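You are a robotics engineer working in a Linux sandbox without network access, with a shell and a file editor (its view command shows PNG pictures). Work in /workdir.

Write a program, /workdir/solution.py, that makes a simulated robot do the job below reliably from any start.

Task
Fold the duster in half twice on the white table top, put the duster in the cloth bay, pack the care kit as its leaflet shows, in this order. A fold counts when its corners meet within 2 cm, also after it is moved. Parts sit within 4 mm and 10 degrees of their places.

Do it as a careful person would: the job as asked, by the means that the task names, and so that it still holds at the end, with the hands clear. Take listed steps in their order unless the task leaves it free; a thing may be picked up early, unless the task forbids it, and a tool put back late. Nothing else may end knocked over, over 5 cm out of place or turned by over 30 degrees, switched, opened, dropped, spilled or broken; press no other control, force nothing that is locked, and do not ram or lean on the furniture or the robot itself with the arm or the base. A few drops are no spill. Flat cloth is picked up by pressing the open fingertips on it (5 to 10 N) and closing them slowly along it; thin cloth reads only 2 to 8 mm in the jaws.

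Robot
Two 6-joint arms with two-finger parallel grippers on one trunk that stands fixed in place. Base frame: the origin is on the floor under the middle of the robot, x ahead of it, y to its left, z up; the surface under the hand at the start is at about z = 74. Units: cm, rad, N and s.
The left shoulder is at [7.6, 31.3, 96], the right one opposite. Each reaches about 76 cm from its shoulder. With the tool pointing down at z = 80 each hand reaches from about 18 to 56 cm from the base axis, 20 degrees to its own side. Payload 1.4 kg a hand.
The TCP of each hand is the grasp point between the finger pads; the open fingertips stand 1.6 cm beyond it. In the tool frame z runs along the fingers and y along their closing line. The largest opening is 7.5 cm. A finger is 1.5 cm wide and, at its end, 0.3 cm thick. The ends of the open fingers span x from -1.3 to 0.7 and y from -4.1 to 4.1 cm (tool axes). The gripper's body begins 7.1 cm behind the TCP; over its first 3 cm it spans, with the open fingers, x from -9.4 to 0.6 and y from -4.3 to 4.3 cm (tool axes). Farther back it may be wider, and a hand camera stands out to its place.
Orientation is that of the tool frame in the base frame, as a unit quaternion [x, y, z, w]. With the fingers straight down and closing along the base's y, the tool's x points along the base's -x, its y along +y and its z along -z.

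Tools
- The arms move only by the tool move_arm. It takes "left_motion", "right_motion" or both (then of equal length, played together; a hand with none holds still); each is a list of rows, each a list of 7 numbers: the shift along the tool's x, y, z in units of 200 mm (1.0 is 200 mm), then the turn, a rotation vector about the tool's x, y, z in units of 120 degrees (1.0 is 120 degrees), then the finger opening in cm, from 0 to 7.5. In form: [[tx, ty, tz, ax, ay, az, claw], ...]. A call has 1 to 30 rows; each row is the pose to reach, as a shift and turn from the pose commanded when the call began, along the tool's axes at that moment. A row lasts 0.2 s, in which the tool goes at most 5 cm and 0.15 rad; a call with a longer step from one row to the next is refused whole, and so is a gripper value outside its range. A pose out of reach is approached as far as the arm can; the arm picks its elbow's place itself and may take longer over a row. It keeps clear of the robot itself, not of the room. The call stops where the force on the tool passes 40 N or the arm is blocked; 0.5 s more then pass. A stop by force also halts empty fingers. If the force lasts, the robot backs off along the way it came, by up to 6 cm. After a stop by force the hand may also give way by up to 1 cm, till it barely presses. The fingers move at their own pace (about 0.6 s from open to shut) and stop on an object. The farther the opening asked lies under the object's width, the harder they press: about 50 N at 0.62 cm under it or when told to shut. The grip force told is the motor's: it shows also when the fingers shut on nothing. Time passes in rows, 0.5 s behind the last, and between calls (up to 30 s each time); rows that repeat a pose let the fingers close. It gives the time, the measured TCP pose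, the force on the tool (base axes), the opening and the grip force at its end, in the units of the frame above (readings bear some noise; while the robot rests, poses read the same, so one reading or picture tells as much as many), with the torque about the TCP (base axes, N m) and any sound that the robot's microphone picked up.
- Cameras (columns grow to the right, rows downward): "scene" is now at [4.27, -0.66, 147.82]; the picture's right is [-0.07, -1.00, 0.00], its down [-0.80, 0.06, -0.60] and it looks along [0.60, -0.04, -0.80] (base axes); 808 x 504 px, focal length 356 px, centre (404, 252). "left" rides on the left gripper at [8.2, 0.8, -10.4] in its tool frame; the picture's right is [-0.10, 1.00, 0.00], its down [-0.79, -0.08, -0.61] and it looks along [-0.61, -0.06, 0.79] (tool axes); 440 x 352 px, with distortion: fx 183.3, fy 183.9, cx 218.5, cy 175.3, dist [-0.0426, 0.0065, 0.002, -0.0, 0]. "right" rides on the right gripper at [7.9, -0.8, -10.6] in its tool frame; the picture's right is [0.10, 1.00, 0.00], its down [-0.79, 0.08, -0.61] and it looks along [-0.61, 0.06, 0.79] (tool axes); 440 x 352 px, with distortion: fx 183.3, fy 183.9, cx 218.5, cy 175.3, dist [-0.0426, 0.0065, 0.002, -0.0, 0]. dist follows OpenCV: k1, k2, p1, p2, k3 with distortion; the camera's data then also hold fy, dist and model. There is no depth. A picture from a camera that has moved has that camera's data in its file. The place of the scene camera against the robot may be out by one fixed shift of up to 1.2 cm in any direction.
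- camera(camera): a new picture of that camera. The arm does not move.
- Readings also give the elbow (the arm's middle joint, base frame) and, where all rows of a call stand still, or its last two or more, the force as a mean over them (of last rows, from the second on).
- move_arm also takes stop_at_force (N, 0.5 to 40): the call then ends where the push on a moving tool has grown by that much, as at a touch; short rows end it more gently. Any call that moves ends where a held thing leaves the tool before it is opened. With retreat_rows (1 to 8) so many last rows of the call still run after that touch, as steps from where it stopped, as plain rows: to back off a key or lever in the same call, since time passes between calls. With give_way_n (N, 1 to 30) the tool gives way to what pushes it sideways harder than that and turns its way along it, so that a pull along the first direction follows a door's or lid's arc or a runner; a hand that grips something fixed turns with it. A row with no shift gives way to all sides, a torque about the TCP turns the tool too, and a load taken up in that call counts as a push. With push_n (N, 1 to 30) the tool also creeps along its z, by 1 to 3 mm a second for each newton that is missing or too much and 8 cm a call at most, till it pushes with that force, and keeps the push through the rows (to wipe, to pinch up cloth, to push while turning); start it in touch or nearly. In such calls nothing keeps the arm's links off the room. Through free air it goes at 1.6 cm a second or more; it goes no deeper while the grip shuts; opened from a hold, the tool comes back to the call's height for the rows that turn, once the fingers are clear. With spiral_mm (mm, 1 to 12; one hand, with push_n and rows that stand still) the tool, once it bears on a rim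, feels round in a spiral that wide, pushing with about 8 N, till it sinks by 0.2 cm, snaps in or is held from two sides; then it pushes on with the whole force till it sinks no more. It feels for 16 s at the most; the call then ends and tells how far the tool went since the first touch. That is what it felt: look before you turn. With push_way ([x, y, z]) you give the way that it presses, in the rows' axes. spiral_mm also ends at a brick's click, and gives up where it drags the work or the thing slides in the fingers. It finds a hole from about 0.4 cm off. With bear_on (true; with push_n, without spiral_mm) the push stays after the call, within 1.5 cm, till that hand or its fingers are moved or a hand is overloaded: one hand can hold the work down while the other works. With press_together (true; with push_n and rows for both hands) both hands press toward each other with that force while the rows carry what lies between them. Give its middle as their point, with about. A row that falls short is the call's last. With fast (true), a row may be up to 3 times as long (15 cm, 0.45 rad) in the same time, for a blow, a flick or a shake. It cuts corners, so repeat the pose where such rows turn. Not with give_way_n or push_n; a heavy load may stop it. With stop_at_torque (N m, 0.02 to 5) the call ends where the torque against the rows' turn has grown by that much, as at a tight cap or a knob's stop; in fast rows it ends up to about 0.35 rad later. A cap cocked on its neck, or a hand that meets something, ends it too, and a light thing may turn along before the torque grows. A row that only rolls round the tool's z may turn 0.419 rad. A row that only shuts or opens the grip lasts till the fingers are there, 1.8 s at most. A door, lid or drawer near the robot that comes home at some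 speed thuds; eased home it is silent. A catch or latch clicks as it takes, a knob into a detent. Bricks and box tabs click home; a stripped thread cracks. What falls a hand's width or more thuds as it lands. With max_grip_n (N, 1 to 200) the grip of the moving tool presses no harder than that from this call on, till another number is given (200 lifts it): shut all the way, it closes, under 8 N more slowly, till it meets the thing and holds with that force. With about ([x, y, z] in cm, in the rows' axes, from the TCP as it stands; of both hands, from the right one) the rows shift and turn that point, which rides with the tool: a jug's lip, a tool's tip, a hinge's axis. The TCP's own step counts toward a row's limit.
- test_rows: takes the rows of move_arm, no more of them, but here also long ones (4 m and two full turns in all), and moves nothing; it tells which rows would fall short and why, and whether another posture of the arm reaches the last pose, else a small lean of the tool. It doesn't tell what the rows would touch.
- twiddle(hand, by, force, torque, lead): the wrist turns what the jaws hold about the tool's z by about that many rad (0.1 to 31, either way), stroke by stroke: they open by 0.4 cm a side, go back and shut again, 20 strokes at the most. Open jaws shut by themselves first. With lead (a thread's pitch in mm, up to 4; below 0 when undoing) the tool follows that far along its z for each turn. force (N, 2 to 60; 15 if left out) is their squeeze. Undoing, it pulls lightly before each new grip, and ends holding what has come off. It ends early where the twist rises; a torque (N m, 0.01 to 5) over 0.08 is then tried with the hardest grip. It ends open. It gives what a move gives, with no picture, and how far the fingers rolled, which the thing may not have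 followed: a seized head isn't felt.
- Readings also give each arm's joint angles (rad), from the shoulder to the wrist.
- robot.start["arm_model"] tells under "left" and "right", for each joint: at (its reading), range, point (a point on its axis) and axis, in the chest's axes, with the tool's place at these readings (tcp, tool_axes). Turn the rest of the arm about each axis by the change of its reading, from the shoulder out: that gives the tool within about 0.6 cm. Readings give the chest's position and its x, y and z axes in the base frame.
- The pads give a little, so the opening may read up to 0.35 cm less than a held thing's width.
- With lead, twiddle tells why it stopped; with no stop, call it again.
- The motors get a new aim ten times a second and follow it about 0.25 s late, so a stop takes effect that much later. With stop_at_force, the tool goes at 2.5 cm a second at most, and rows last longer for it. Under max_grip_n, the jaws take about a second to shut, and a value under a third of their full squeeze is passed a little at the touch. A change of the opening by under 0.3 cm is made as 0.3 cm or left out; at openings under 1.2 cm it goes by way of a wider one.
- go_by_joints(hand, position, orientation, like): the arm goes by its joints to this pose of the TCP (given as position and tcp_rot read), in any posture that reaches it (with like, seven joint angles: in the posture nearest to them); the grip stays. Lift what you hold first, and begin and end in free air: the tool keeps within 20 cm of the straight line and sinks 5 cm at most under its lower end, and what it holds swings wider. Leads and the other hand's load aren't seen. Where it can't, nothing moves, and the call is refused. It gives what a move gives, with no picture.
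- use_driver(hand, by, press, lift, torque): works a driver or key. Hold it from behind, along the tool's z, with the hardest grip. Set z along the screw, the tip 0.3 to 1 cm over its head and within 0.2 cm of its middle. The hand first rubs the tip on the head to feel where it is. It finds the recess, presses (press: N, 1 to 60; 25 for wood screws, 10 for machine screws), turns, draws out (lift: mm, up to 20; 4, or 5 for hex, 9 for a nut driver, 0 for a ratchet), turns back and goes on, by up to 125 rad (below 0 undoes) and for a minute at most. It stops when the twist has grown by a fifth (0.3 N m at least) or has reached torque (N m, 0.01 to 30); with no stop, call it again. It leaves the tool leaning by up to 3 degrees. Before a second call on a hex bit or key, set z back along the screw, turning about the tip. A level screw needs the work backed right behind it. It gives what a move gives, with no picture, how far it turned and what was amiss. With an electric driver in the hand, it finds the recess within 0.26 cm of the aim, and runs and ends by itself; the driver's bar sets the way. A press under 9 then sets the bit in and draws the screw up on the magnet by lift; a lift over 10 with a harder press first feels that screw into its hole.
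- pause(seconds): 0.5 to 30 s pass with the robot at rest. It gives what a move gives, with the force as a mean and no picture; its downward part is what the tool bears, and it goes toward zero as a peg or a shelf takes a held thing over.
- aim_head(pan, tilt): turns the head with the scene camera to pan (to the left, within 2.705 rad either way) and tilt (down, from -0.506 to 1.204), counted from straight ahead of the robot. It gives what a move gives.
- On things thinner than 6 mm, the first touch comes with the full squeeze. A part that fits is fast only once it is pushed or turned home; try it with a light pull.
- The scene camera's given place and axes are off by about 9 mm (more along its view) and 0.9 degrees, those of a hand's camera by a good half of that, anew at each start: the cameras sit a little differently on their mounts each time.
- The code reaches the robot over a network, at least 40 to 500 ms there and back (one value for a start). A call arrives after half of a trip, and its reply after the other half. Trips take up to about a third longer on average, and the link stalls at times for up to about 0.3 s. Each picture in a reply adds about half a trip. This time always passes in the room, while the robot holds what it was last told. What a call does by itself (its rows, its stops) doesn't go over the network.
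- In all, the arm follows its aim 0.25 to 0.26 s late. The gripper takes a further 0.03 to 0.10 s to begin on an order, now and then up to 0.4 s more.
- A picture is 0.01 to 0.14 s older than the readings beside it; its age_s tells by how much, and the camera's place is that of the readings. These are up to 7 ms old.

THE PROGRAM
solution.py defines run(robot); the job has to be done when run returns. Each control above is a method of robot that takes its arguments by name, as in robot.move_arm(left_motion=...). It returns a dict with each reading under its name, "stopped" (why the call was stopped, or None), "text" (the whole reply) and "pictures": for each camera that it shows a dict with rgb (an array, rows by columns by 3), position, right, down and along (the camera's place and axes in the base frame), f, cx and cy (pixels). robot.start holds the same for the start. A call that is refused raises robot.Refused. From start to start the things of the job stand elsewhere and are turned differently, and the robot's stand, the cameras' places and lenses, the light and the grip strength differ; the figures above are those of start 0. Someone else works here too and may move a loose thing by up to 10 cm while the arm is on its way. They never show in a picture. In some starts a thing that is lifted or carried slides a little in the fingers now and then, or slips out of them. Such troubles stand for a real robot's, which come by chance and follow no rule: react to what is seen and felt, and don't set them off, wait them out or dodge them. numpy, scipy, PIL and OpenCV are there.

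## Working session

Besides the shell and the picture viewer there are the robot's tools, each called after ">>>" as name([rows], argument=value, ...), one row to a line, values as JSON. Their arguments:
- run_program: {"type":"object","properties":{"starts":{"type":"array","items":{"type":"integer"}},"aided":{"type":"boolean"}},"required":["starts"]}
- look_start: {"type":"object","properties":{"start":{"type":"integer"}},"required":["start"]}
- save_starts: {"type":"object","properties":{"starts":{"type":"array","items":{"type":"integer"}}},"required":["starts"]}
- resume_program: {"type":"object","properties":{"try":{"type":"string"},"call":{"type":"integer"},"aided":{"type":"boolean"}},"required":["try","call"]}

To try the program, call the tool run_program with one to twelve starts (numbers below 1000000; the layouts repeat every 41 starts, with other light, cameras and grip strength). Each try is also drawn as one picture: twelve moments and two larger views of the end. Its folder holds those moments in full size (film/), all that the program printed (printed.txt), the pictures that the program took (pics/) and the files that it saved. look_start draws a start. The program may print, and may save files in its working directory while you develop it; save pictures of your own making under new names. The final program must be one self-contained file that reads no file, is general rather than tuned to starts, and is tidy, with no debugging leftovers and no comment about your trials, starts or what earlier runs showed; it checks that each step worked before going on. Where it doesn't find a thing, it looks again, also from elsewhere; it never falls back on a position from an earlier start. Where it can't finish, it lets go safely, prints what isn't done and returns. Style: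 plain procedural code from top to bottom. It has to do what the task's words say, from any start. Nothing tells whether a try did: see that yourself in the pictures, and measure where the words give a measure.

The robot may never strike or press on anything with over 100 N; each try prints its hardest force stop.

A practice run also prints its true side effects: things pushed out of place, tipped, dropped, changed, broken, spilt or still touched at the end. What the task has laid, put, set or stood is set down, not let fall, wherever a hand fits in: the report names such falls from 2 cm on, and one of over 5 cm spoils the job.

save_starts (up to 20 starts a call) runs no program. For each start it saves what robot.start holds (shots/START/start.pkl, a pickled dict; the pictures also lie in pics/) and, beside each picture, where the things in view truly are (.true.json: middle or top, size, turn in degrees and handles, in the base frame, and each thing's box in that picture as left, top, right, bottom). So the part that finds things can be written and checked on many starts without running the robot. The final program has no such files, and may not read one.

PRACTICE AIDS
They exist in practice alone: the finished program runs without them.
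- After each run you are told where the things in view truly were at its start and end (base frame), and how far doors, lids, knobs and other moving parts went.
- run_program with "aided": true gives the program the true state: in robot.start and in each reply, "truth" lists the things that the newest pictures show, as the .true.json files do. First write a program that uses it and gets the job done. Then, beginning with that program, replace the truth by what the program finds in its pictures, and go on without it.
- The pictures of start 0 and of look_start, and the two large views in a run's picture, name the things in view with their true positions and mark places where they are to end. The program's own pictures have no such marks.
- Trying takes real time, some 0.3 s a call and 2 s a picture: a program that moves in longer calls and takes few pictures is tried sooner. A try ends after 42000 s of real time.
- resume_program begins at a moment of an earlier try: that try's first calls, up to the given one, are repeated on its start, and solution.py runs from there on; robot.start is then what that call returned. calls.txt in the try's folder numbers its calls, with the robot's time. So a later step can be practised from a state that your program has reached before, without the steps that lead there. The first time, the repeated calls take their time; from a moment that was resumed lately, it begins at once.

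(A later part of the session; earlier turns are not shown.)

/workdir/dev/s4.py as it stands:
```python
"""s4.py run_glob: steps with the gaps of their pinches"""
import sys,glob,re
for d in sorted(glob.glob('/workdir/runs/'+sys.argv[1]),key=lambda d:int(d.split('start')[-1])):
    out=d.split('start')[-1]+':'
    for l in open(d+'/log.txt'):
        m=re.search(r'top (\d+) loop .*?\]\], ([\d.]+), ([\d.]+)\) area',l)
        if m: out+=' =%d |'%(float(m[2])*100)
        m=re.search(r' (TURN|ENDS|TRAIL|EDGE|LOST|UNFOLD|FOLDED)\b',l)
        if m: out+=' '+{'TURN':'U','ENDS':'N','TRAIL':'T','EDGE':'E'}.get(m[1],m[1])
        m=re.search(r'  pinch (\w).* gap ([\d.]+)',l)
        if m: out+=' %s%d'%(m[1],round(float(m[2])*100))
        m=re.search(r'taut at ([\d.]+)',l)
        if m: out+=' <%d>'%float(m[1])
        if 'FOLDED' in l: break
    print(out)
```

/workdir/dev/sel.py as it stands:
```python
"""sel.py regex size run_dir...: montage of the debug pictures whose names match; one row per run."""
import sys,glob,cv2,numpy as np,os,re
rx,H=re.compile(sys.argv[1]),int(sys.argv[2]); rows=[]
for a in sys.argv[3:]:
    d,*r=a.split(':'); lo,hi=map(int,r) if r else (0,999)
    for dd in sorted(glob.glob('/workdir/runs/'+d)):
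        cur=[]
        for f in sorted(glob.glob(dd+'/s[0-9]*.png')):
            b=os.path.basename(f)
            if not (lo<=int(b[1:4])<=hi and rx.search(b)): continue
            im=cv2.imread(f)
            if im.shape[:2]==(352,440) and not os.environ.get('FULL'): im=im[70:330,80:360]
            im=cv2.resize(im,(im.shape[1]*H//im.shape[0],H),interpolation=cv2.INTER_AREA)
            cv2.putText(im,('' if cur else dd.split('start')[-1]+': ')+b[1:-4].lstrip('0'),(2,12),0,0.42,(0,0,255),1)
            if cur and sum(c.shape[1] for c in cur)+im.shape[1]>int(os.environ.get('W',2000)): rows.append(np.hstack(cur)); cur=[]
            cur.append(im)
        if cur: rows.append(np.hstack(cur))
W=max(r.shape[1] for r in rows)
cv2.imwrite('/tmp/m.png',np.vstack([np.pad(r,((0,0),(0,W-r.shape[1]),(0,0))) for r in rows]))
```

View /tmp/m.png

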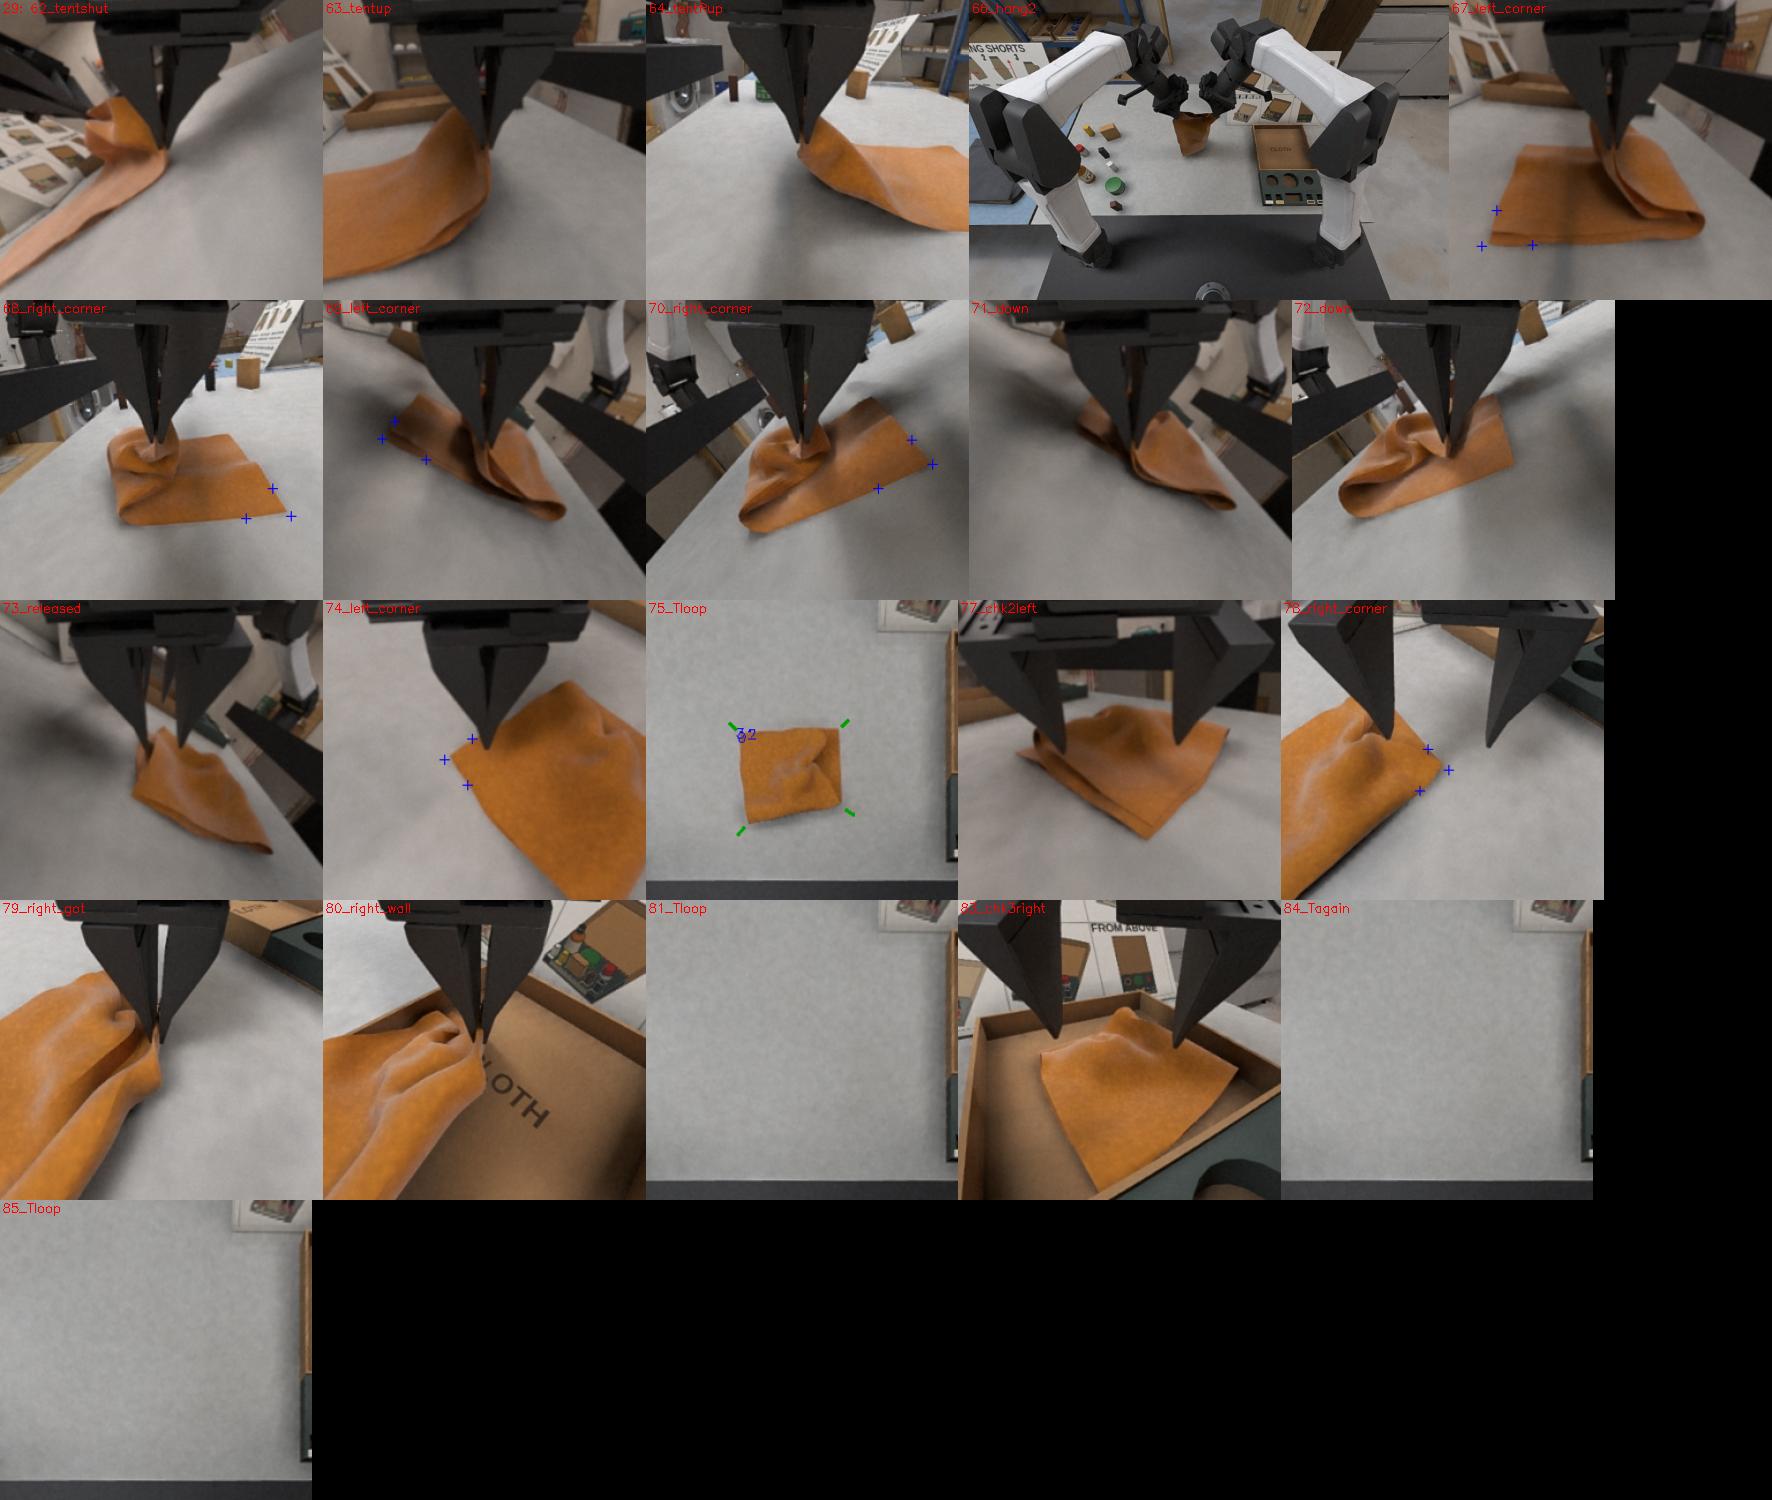

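```bash
cd /workdir/runs; for d in 160* 161* 162* 163_start8; do echo == $d; grep -E "TENT |PLAY|LOST|RELEASED|DOWN left|PATTED" $d/log.txt | tail -12| cut -c1-220; done; grep -n "passed its limit" -B1 -A1 164_start3/calls.txt | cut -c1-400 | head; head -5 164_start3/calls.txt | cut -c1-200; grep -E "pinch left|pat levels" 164_start{0,3,29}/log.txt | cut -c1-170
```

```text
== 160_start14
 487.2 TENT crease top/bottom [[-0.8, -1.2, 0.7], [-1.2, -1.6, 0.7]] tipz 0.65 K [3.2 9.7 2. ] F 0.8 5.77 0.22 far [58.   6.4 74.2]
 489.5 TENT raised top/bottom [[1.1, -1.8, 3.5], [0.7, -1.3, 3.7]] tipz 0.65 K [7.7 5.4 7. ] F 0.4 5.77 0.22 far [57.9  6.5 74.2]
 494.2 TENT shut top/bottom [[-2.1, -0.2, 4.4], [-2.1, 0.3, 4.5]] tipz 1.17 K [4.8 5.7 7. ] F 2.2 0.22 0.22 far [56.5  7.3 74.1]
 496.0 TENT up top/bottom [[-0.2, -0.1, 10.8], [-0.1, 0.6, 10.9]] tipz 6.89 K [ 0.5 11.5  7.1] F 0.5 0.22 0.22 far [55.8  7.4 74.2]
== 161_start14
 489.5 TENT crease top/bottom [[-0.9, -0.6, 0.5], [-1.3, -1.0, 0.4]] tipz 0.71 K [3.3 9.8 2.2] F 0.5 5.77 0.22 far [58.1  6.5 74.2]
 491.9 TENT raised top/bottom [[1.7, -2.0, 3.7], [1.1, -2.0, 3.8]] tipz 0.71 K [8.7 6.6 5.7] F 0.1 5.77 0.22 far [58.1  6.5 74.2]
 496.9 TENT shut top/bottom [[-1.7, -0.2, 4.2], [-1.7, 0.1, 4.1]] tipz 1.27 K [5.8 6.8 5.8] F 1.2 0.18 0.22 far [57.6  7.  74.2]
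 498.6 TENT up top/bottom [[-0.1, -0.1, 10.4], [-0.2, 0.1, 10.4]] tipz 6.93 K [ 0.3 11.6  7. ] F 1.4 0.18 0.22 far [56.8  7.  74.2]
== 162_start14
 488.1 TENT crease top/bottom [[-1.0, -1.2, 0.2], [-1.5, -1.4, 0.1]] tipz 0.76 K [ 3.2 10.2  1.4] F -0.3 5.74 0.18 far [58.4  6.1 74.3]
 490.6 TENT raised top/bottom [[-0.2, -0.6, 2.2], [-1.1, -1.8, 1.2]] tipz 0.76 K [8.6 6.2 5.8] F 0.4 5.74 0.15 far [58.4  6.1 74.3]
 495.3 TENT shut top/bottom [[-0.8, 0.1, 2.8], [-0.7, -1.9, 2.3]] tipz 1.36 K [5.5 5.9 5.8] F 1.2 0.18 0.15 far [58.4  6.1 74.3]
 497.2 TENT up top/bottom [[-0.1, 0.1, 8.8], [-0.1, -1.9, 8.4]] tipz 6.95 K [ 0.4 11.5  7.3] F -0.3 0.18 0.15 far [58.1  6.2 74.2]
== 163_start8
 602.1    PLAY stopped in row 11 (left hand): the force on the tool passed its limit at 48 N (the readings are from after the stop); the commanded pose is now the measured one []
 602.1 TENT shut top/bottom [[-0.4, 0.4, 3.7], [-0.6, -1.1, 2.5]] tipz 1.06 K [8.9 6.6 5.6] F 0.6 2.62 0.2 far [59.   4.7 74.1]
 604.0 TENT up top/bottom [[3.4, 3.4, 7.3], [-0.1, -0.5, 8.2]] tipz 6.99 K [ 0.2 12.   7. ] F -0.1 0.13 0.2 far [57.4  5.2 74.1]
 618.8 DOWN left tip-far [-3.35 -0.58] [[2.6, -0.8, -1.2], [3.6, 1.2, -1.3], [0.7, 0.4, 0.8]]
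 622.2 RELEASED (-0.9 -2.4 0.1) (-8.7 -10.0 0.1) (-2.1 -2.1 0.2) max 13.2
 645.1 PATTED (-0.8 -2.4 0.1) (-8.6 -10.0 0.1) (-2.2 -1.8 0.2) max 13.2
 736.8    PLAY None ['left hand out of reach, approached as far as the arm can: row 1 (row 1: joint 4 at its end (1 is at the shoulder); short by 1.8 cm and 0.0 rad)', 'right hand out of reach, approached as far as the a
 784.3    PLAY None ['left hand out of reach, approached as far as the arm can: row 1 (row 1: joint 4 at its end (1 is at the shoulder); short by 2.8 cm and 0.0 rad)', 'right hand out of reach, approached as far as the a
 876.5    PLAY None ['left hand out of reach, approached as far as the arm can: row 1 (row 1: joint 4 at its end (1 is at the shoulder); short by 2.5 cm and 0.0 rad)', 'right hand out of reach, approached as far as the a
 935.6    PLAY None ["left hand out of reach, approached as far as the arm can: row 3 (row 3: the arm can't take that pose from this posture; short by 0.5 cm and 0.0 rad)"]
 965.1    PLAY None ['left hand out of reach, approached as far as the arm can: row 1 (row 1: joint 4 at its end (1 is at the shoulder); short by 1.7 cm and 0.0 rad)', 'right hand out of reach, approached as far as the a
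1011.4    PLAY None ['left hand out of reach, approached as far as the arm can: row 1 (row 1: joint 4 at its end (1 is at the shoulder); short by 3.4 cm and 0.0 rad)', 'right hand out of reach, approached as far as the a
1 0.1 s test_rows
2 0.3 s test_rows
3 0.4 s test_rows
4 0.6 s test_rows
5 0.7 s test_rows
164_start0/log.txt: 187.2    pinch left [42.96  7.31] open 4.6 down [-0.01  0.21  0.1 ] got [ 0.44 -0.36  0.14] gap 0.23 (3, [-3.1, 2.8, -1.5])
164_start0/log.txt: 298.8    pinch left [50.58 16.88] open 5.2 down [-0.16  0.1  -0.  ] got [ 1.07 -0.19  0.08] gap 0.16 (3, [-0.3, 1.9, 1.3])
164_start0/log.txt: 353.5    pinch left [53.5   9.14] open 5.2 down [-0.19  0.11  0.12] got [ 0.61 -0.37  0.17] gap 0.27 (3, [-1.5, 0.1, 1.4])
164_start0/log.txt: 405.5    pinch left [28.75 13.64] open 5.2 down [-0.13  0.15 -0.05] got [1.96 0.9  0.  ] gap 0.2 (2, [-0.7, 0.5, -0.2])
164_start0/log.txt: 425.5    pat levels {'left': np.float64(0.6201074739888668), 'right': np.float64(0.4515073736348114)} [[-0.9, -0.2, 1.6], [0.8, -0.3, 0.2]]
164_start0/log.txt: 473.5    pinch left [30.07 13.58] open 5.2 down [-0.1   0.13 -0.04] got [ 1.74  0.09 -0.01] gap 0.16 (3, [-0.3, -1.8, 2.0])
164_start0/log.txt: 493.3    pat levels {'right': np.float64(0.5129217320097013)} [[0.0, 0.1, 1.4]]
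164_start0/log.txt: 539.1    pinch left [28.18 15.23] open 5.2 down [-0.02  0.15 -0.06] got [ 1.95 -0.13 -0.01] gap 0.2 (2, [-0.1, 1.0, -0.1])
164_start0/log.txt: 569.1    pat levels {'left': np.float64(0.2965416060582413), 'right': np.float64(0.19631000911611807)} [[0.7, 1.1, 3.9], [-0.3, -0.9, 2.6]]
164_start3/log.txt: 183.1    pinch left [44.45 -4.41] open 4.6 down [0.12 0.18 0.24] got [ 0.48 -0.2   0.37] gap 0.18 (3, [-2.4, 2.7, -1.9])
164_start3/log.txt: 278.2    pinch left [47.04  8.66] open 5.2 down [-0.14  0.03  0.12] got [ 0.42 -0.44  0.14] gap 0.22 (3, [-1.3, 1.2, -1.4])
164_start3/log.txt: 332.5    pinch left [43.89  4.37] open 5.2 down [-0.09  0.14  0.01] got [ 0.97 -0.37  0.11] gap 0.18 (2, [0.4, 2.7, 0.9])
164_start3/log.txt: 380.2    pinch left [32.24  8.38] open 5.2 down [-0.05  0.09  0.03] got [2.05 0.14 0.09] gap 0.18 (1, [0.1, -1.4, 1.8])
164_start3/log.txt: 398.8    pat levels {'right': np.float64(0.3780762148563497)} [[-0.8, -0.6, 0.8]]
164_start3/log.txt: 446.9    pinch left [28.54 11.55] open 5.2 down [-0.12  0.15  0.01] got [ 2.16 -0.12  0.06] gap 0.18 (2, [-0.0, 0.9, 0.4])
164_start3/log.txt: 474.5    pat levels {'left': np.float64(0.30339116042560477), 'right': np.float64(0.2215369695536964)} [[0.5, -0.2, 2.3], [-0.2, -0.3, 3.0]]
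164_start3/log.txt: 603.6    pat levels {'left': np.float64(0.3799649455911691)} [[0.2, 0.3, 2.0]]
164_start3/log.txt: 641.0    pinch left [40.6   3.07] open 4.6 down [0.06 0.16 0.17] got [-0.11  0.33  0.17] gap 0.18 (2, [3.6, 3.0, 1.3])
164_start29/log.txt: 202.0    pinch left [41.74  3.83] open 5.2 down [-0.15  0.11 -0.11] got [-0.07 -0.06 -0.11] gap 0.26 (3, [0.4, 0.7, -0.3])
164_start29/log.txt: 248.7    pinch left [55.81 13.32] open 4.6 down [0.18 0.13 0.1 ] got [-0.12  0.16  0.11] gap 0.24 (3, [-0.7, 3.2, -0.5])
164_start29/log.txt: 338.3    pinch left [36.62  7.6 ] open 5.2 down [-0.03 -0.    0.07] got [ 0.68 -0.5   0.08] gap 0.22 (2, [-1.8, 1.5, -0.3])
164_start29/log.txt: 394.3    pinch left [41.6 11.7] open 5.2 down [ 0.11 -0.19 -0.  ] got [ 0.43 -0.38  0.04] gap 0.19 (3, [-0.0, 1.8, -1.8])
164_start29/log.txt: 438.5    pinch left [43.95 23.13] open 5.2 down [ 0.07 -0.07 -0.16] got [ 1.59 -0.93 -0.12] gap 0.2 (3, [0.9, 1.3, -0.1])
164_start29/log.txt: 457.3    pat levels {'left': np.float64(0.6141797517106937), 'right': np.float64(0.625004946647195)} [[-1.3, 0.5, 0.6], [-1.8, -1.2, 1.0]]
164_start29/log.txt: 499.0    pinch left [28.43 17.26] open 5.2 down [0.02 0.02 0.1 ] got [ 2.02 -0.15  0.09] gap 0.19 (0, [0.1, 1.5, -0.3])
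164_start29/log.txt: 517.4    pat levels {'left': np.float64(0.1647217725639365), 'right': np.float64(0.474784835676914)} [[-0.5, -0.6, 0.6], [1.7, 0.2, 2.7]]
164_start29/log.txt: 559.2    pinch left [28.32 17.57] open 5.2 down [-0.03  0.11  0.09] got [ 2.04 -0.03  0.06] gap 0.2 (3, [0.1, 1.1, -0.3])
164_start29/log.txt: 585.6    pat levels {'left': np.float64(0.13310453009783885), 'right': np.float64(0.37850206729495994)} [[0.6, 0.4, 4.3], [0.8, -0.3, 3.5]]
164_start29/log.txt: 710.9    pat levels {'left': np.float64(0.21125630475620483)} [[1.6, 0.3, 5.7]]
```

```bash
cd /workdir/dev; W=1900 python3 sel.py 'tent' 300 '164_start0' '164_start3' '164_start29' '161_start14'
```

```text
(no output)
```

View /tmp/m.png

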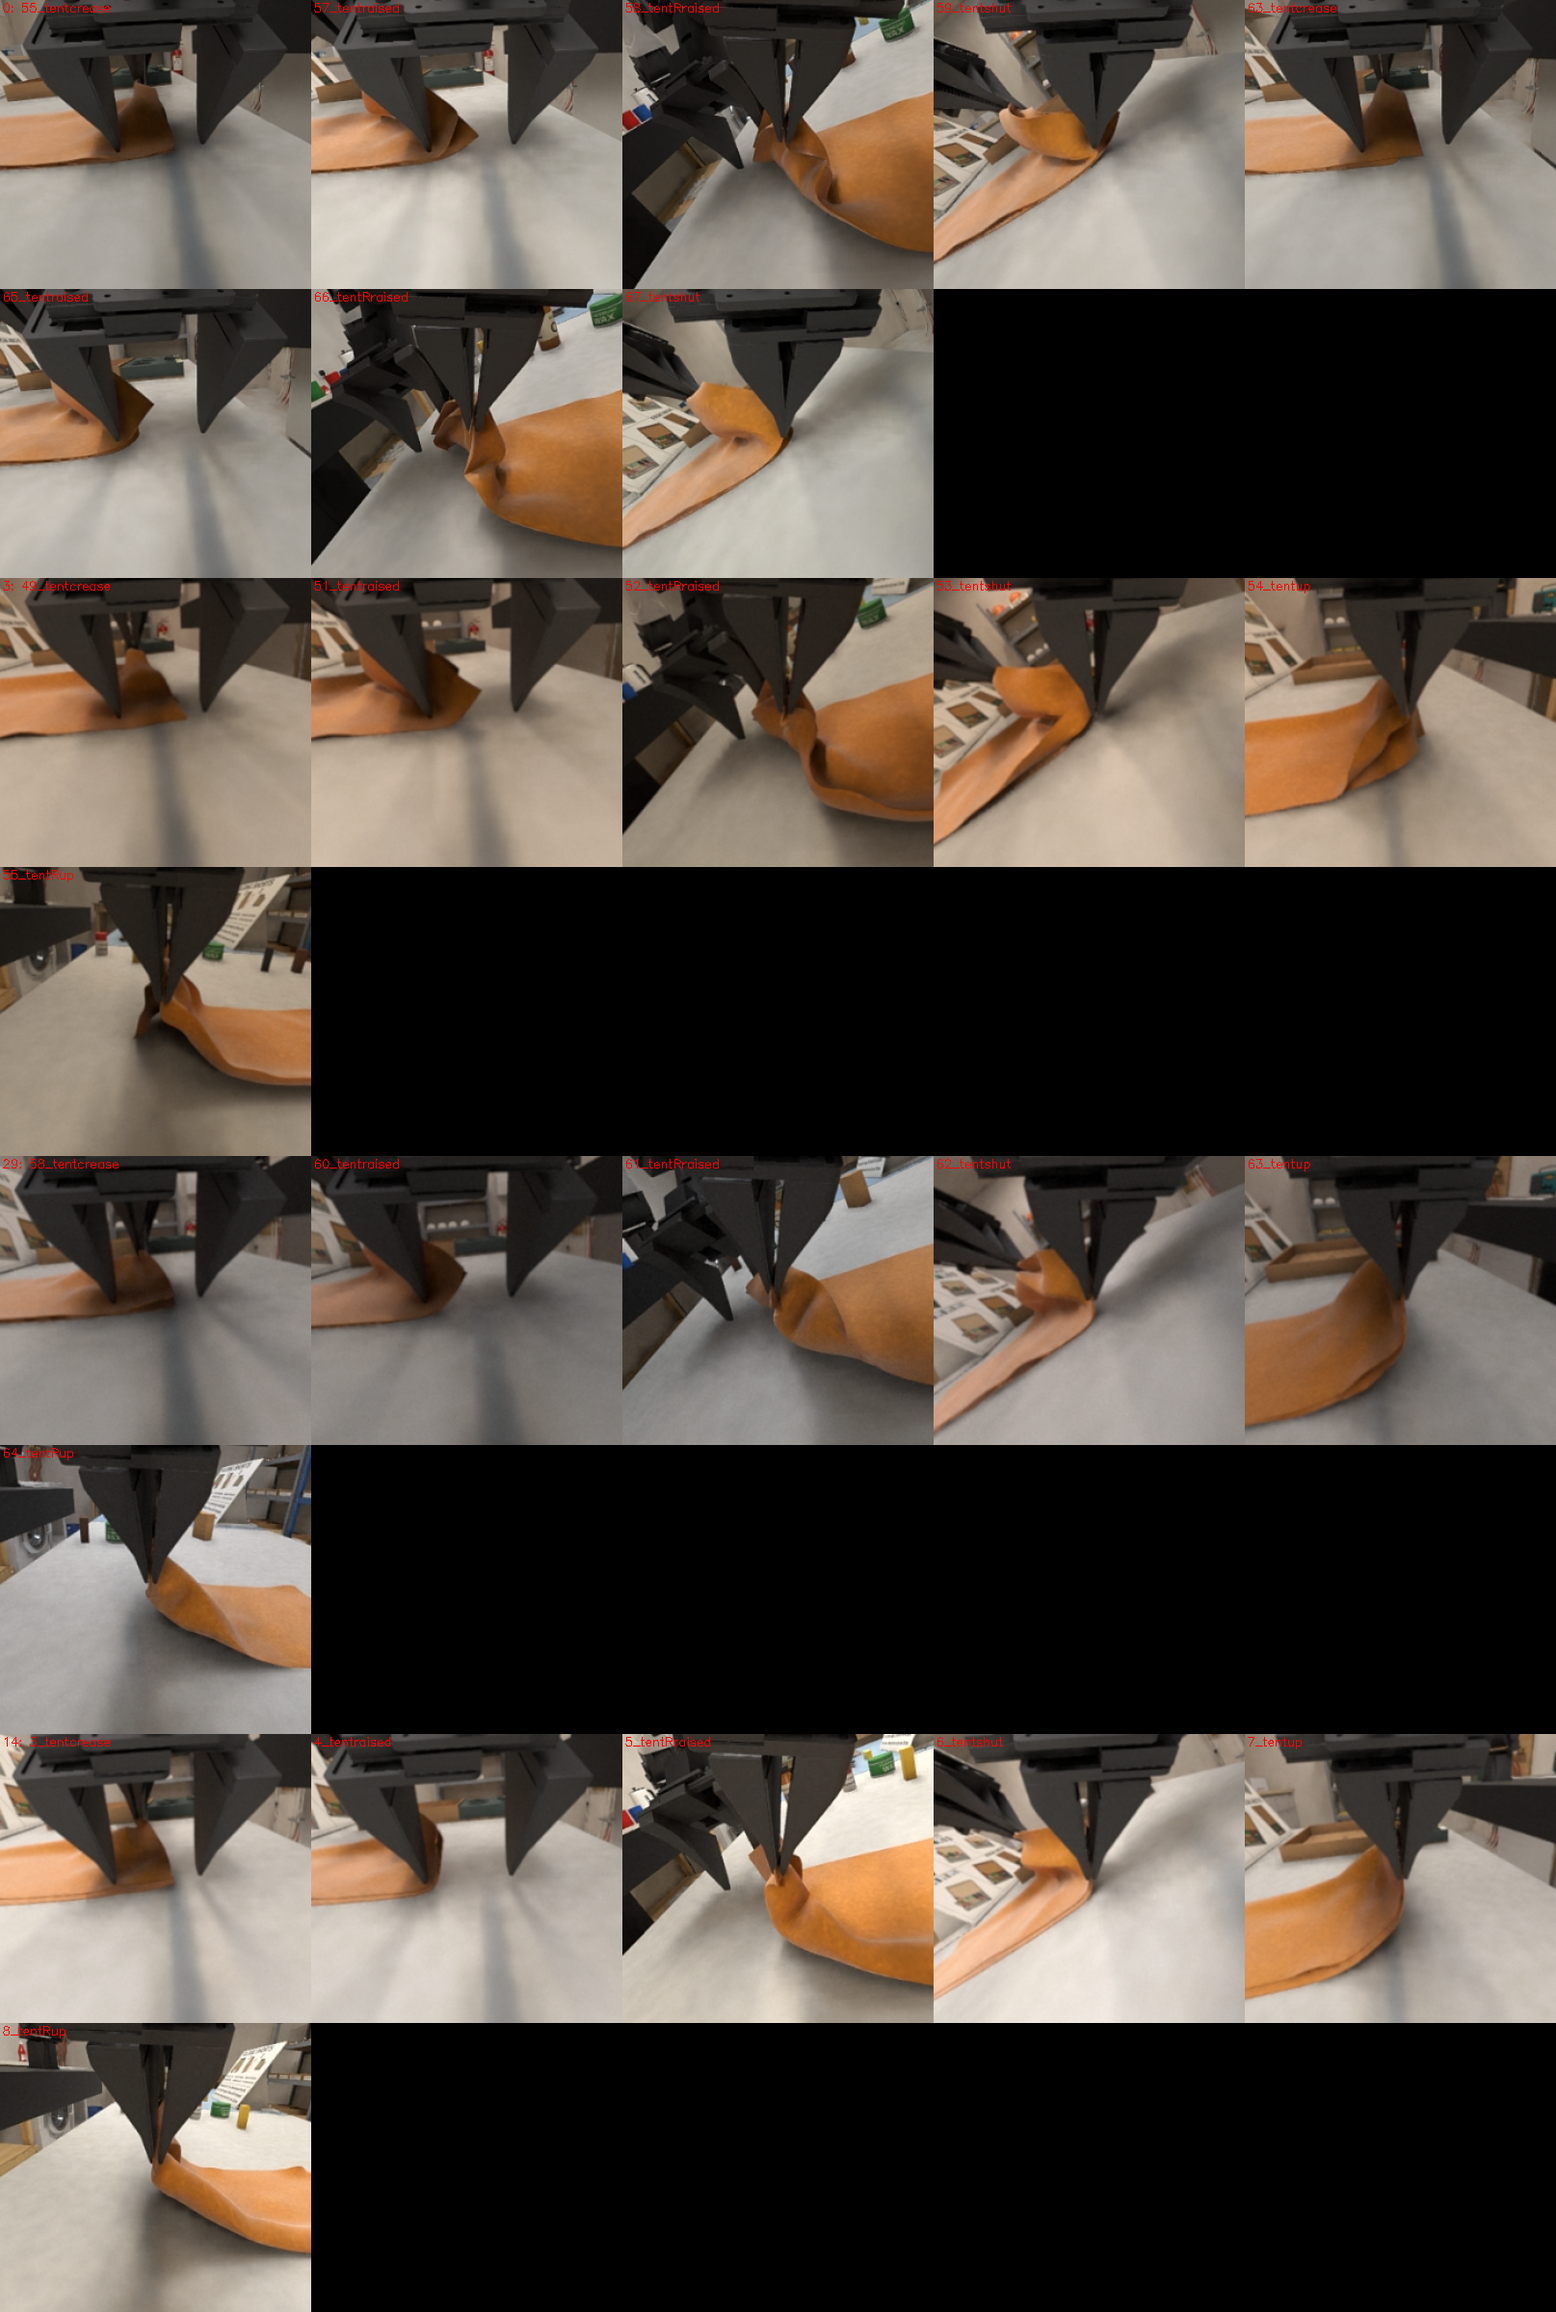

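```bash
cd /workdir/dev; python3 s4.py '164*'; python3 s2.py '164*'; W=2000 python3 sel.py '_T(trail|turn|ends|edge)' 200 '164*'
```

```text
0: =23 | T l23 r20 <27> =51 | N l16 r27 <22> =50 | U r20 l27 =78 | E l20 r20 <25> =86 | E l16 r20 <26> =99 | E l20 r20 FOLDED
1: =20 | T l33 r28 <27> =46 | U r20 l30 =47 | U r17 l25 =37 | U r23 l25 =57 | U r20 l25 =66 | E l20 r17 <24> =98 | E l20 r20 FOLDED
2: =22 | T l45 =25 | T r41 l21 <24> =28 | T r21 l20 <29> =59 | U l20 r18 =71 | E l20 r18 <25> =98 | E l92 r18 <26> =87 | E l20 r22 FOLDED
3: =23 | T l18 r26 <28> =48 | U l22 r26 =49 | N l18 r18 <22> =80 | E l18 r22 <25> =86 | E l18 r22 FOLDED
5: =21 | T l22 r27 <25> =28 | N l22 r21 <24> =26 | T r15 l18 <35> =47 | N l20 r20 <24> =47 | T l21 r20 <34> =38 | N l25 r20 <18> =54 | U r22 l36 =52 | U l34 r21 =51 |
6: =21 | T l16 r23 <29> =39 | U l20 r41 =42 | N l22 r22 <27> =43 | U l25 r16 =38 | N l31 r22 <27> =28 | T r31 l25 <18> =23 | T l18 r22 <39> =41 | U l25 r20 =41 |
7: =21 | T l17 r17 <29> =33 | U r23 l33 =28 | T r20 l20 <31> =49 | N l20 r17 <21> =41 | T l17 r17 <17> =31 | T l20 =22 | T r59 =22 | T l26 =22 | T l17 r17 <32> =42 |
10: =21 | T l32 r20 <29> =45 | N l24 r20 <22> =54 | U r20 l20 =72 | U r16 l20 =63 | E l16 r0 r16 <23> =85 | E l16 r16 <25> =77 |
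17: =21 | T r32 l24 <22> =28 | T r70 =23 | T l37 r19 <30> =46 | U l17 r19 =85 | N l19 r20 <30> =50 | U l20 r19 =88 | E l14 r20 <25> =96 | E l20 r20 FOLDED
18: =24 | T l20 r18 <27> =47 | T l17 r21 <37> =51 | T l20 r23 <21> =34 | T r38 l23 <30> =40 | T l22 LOST =28 | T r7 r21 l103 <38> =54 |
21: =22 | T l19 r22 <31> =50 | U l18 r26 =57 | N l18 r21 <22> =97 | E l21 r19 FOLDED
29: =21 | T r26 l26 <22> =28 | T l24 r16 <36> =44 | U l22 r23 =56 | U l19 r20 =66 | E l20 r21 <25> =99 | E l19 r18 <25> =87 | E l20 r21 FOLDED
0: 10=23 T 13=51 N 15=50 U 18=78 E 26=86 E 33=99 E f FOLDED@586 (-0.2 0.1 0.8) (0.1 -0.4 0.9) 51=53 52=52 TURNED(1.0 1.0) force! lost:second_fold 60=50 TURNED(0.9 2.5) lost:second_fold 68=48 TURNED(0.9 2.0) arm! lost:turn_strip 69=48 TURNED(0.9 2.0) lost:take_both_layers 71=48 TURNED(0.9 2.0) rej(0.9 2.0 27.4) 72=48 FAILED 
1: 10=20 T 13=46 U 16=47 U 19=37 U arm! 22=57 U 25=66 E 33=98 E f FOLDED@630 (-0.2 0.5 0.7) (0.7 0.3 0.9) 51=51 52=50 TURNED(0.8 1.2) lost:second_fold 55=48 TURNED(1.2 1.5) rej(1.2 1.5 29.9) 56=48 FAILED 
2: 8=22 T 11=25 T 14=28 T 17=59 U 20=71 E 28=98 E 36=87 E f FOLDED@538 (1.9 0.1 0.9) (0.0 2.5 0.1) 54=48 rej(2.1 2.5 29.1) unf 60=54 FAILED 
3: 12=23 T 15=48 U 18=49 N 20=80 E 27=86 E f FOLDED@490 (1.4 -0.2 0.0) (0.8 0.1 0.7) 45=50 46=50 TURNED(1.2 1.2) force! REL 16.5 66=30 PACKET(17.0) rej(2.6 4.9 17.0) 67=30 T 70=41 FAILED 
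5: 12=21 T 15=28 N 17=26 T 20=47 N 22=47 T 25=38 N 27=54 U 30=52 U 33=51 FAILED 
6: 10=21 T 13=39 U body! 16=42 N 18=43 U 21=38 N 23=28 T 26=23 T 29=41 U body! 32=41 FAILED 
7: 12=21 T 15=33 U 18=28 T 21=49 N 23=41 T 26=31 T 29=22 T 32=22 T 35=22 T 38=42 FAILED 
10: 12=21 T 15=45 N 17=54 U 20=72 U 23=63 E 32=85 E f 40=77 FAILED 
17: 8=21 T 11=28 T 14=23 T 17=46 U 20=85 N 22=50 U 25=88 E 32=96 E f FOLDED@657 (-0.3 -0.7 0.1) (6.8 -0.7 0.1) 50=52 rej(0.8 6.8 29.4) unf 57=99 FAILED 
18: 8=24 T 11=47 T 14=51 T 17=34 T 20=40 T arm! lost:take_up 23=28 T 26=54 FAILED 
21: 16=22 T 19=50 U 22=57 N 24=97 E f FOLDED@602 (-0.6 -0.6 1.3) (1.4 2.4 1.2) 42=49 rej(1.6 3.0 29.3) unf 49=40 N 51=45 Et 59=53 FAILED 
29: 8=21 T 11=28 T 14=44 U body! 17=56 U 20=66 E 28=99 E 36=87 E f FOLDED@601 (0.0 0.1 0.7) (0.4 -0.1 0.6) 54=52 55=52 TURNED(0.7 0.8) force! REL 1.3 75=26 PACKET(1.9) 81=25 BAY(1.9)@795 rej(0.3 0.6 1.9) 85=25 FAILED 
```

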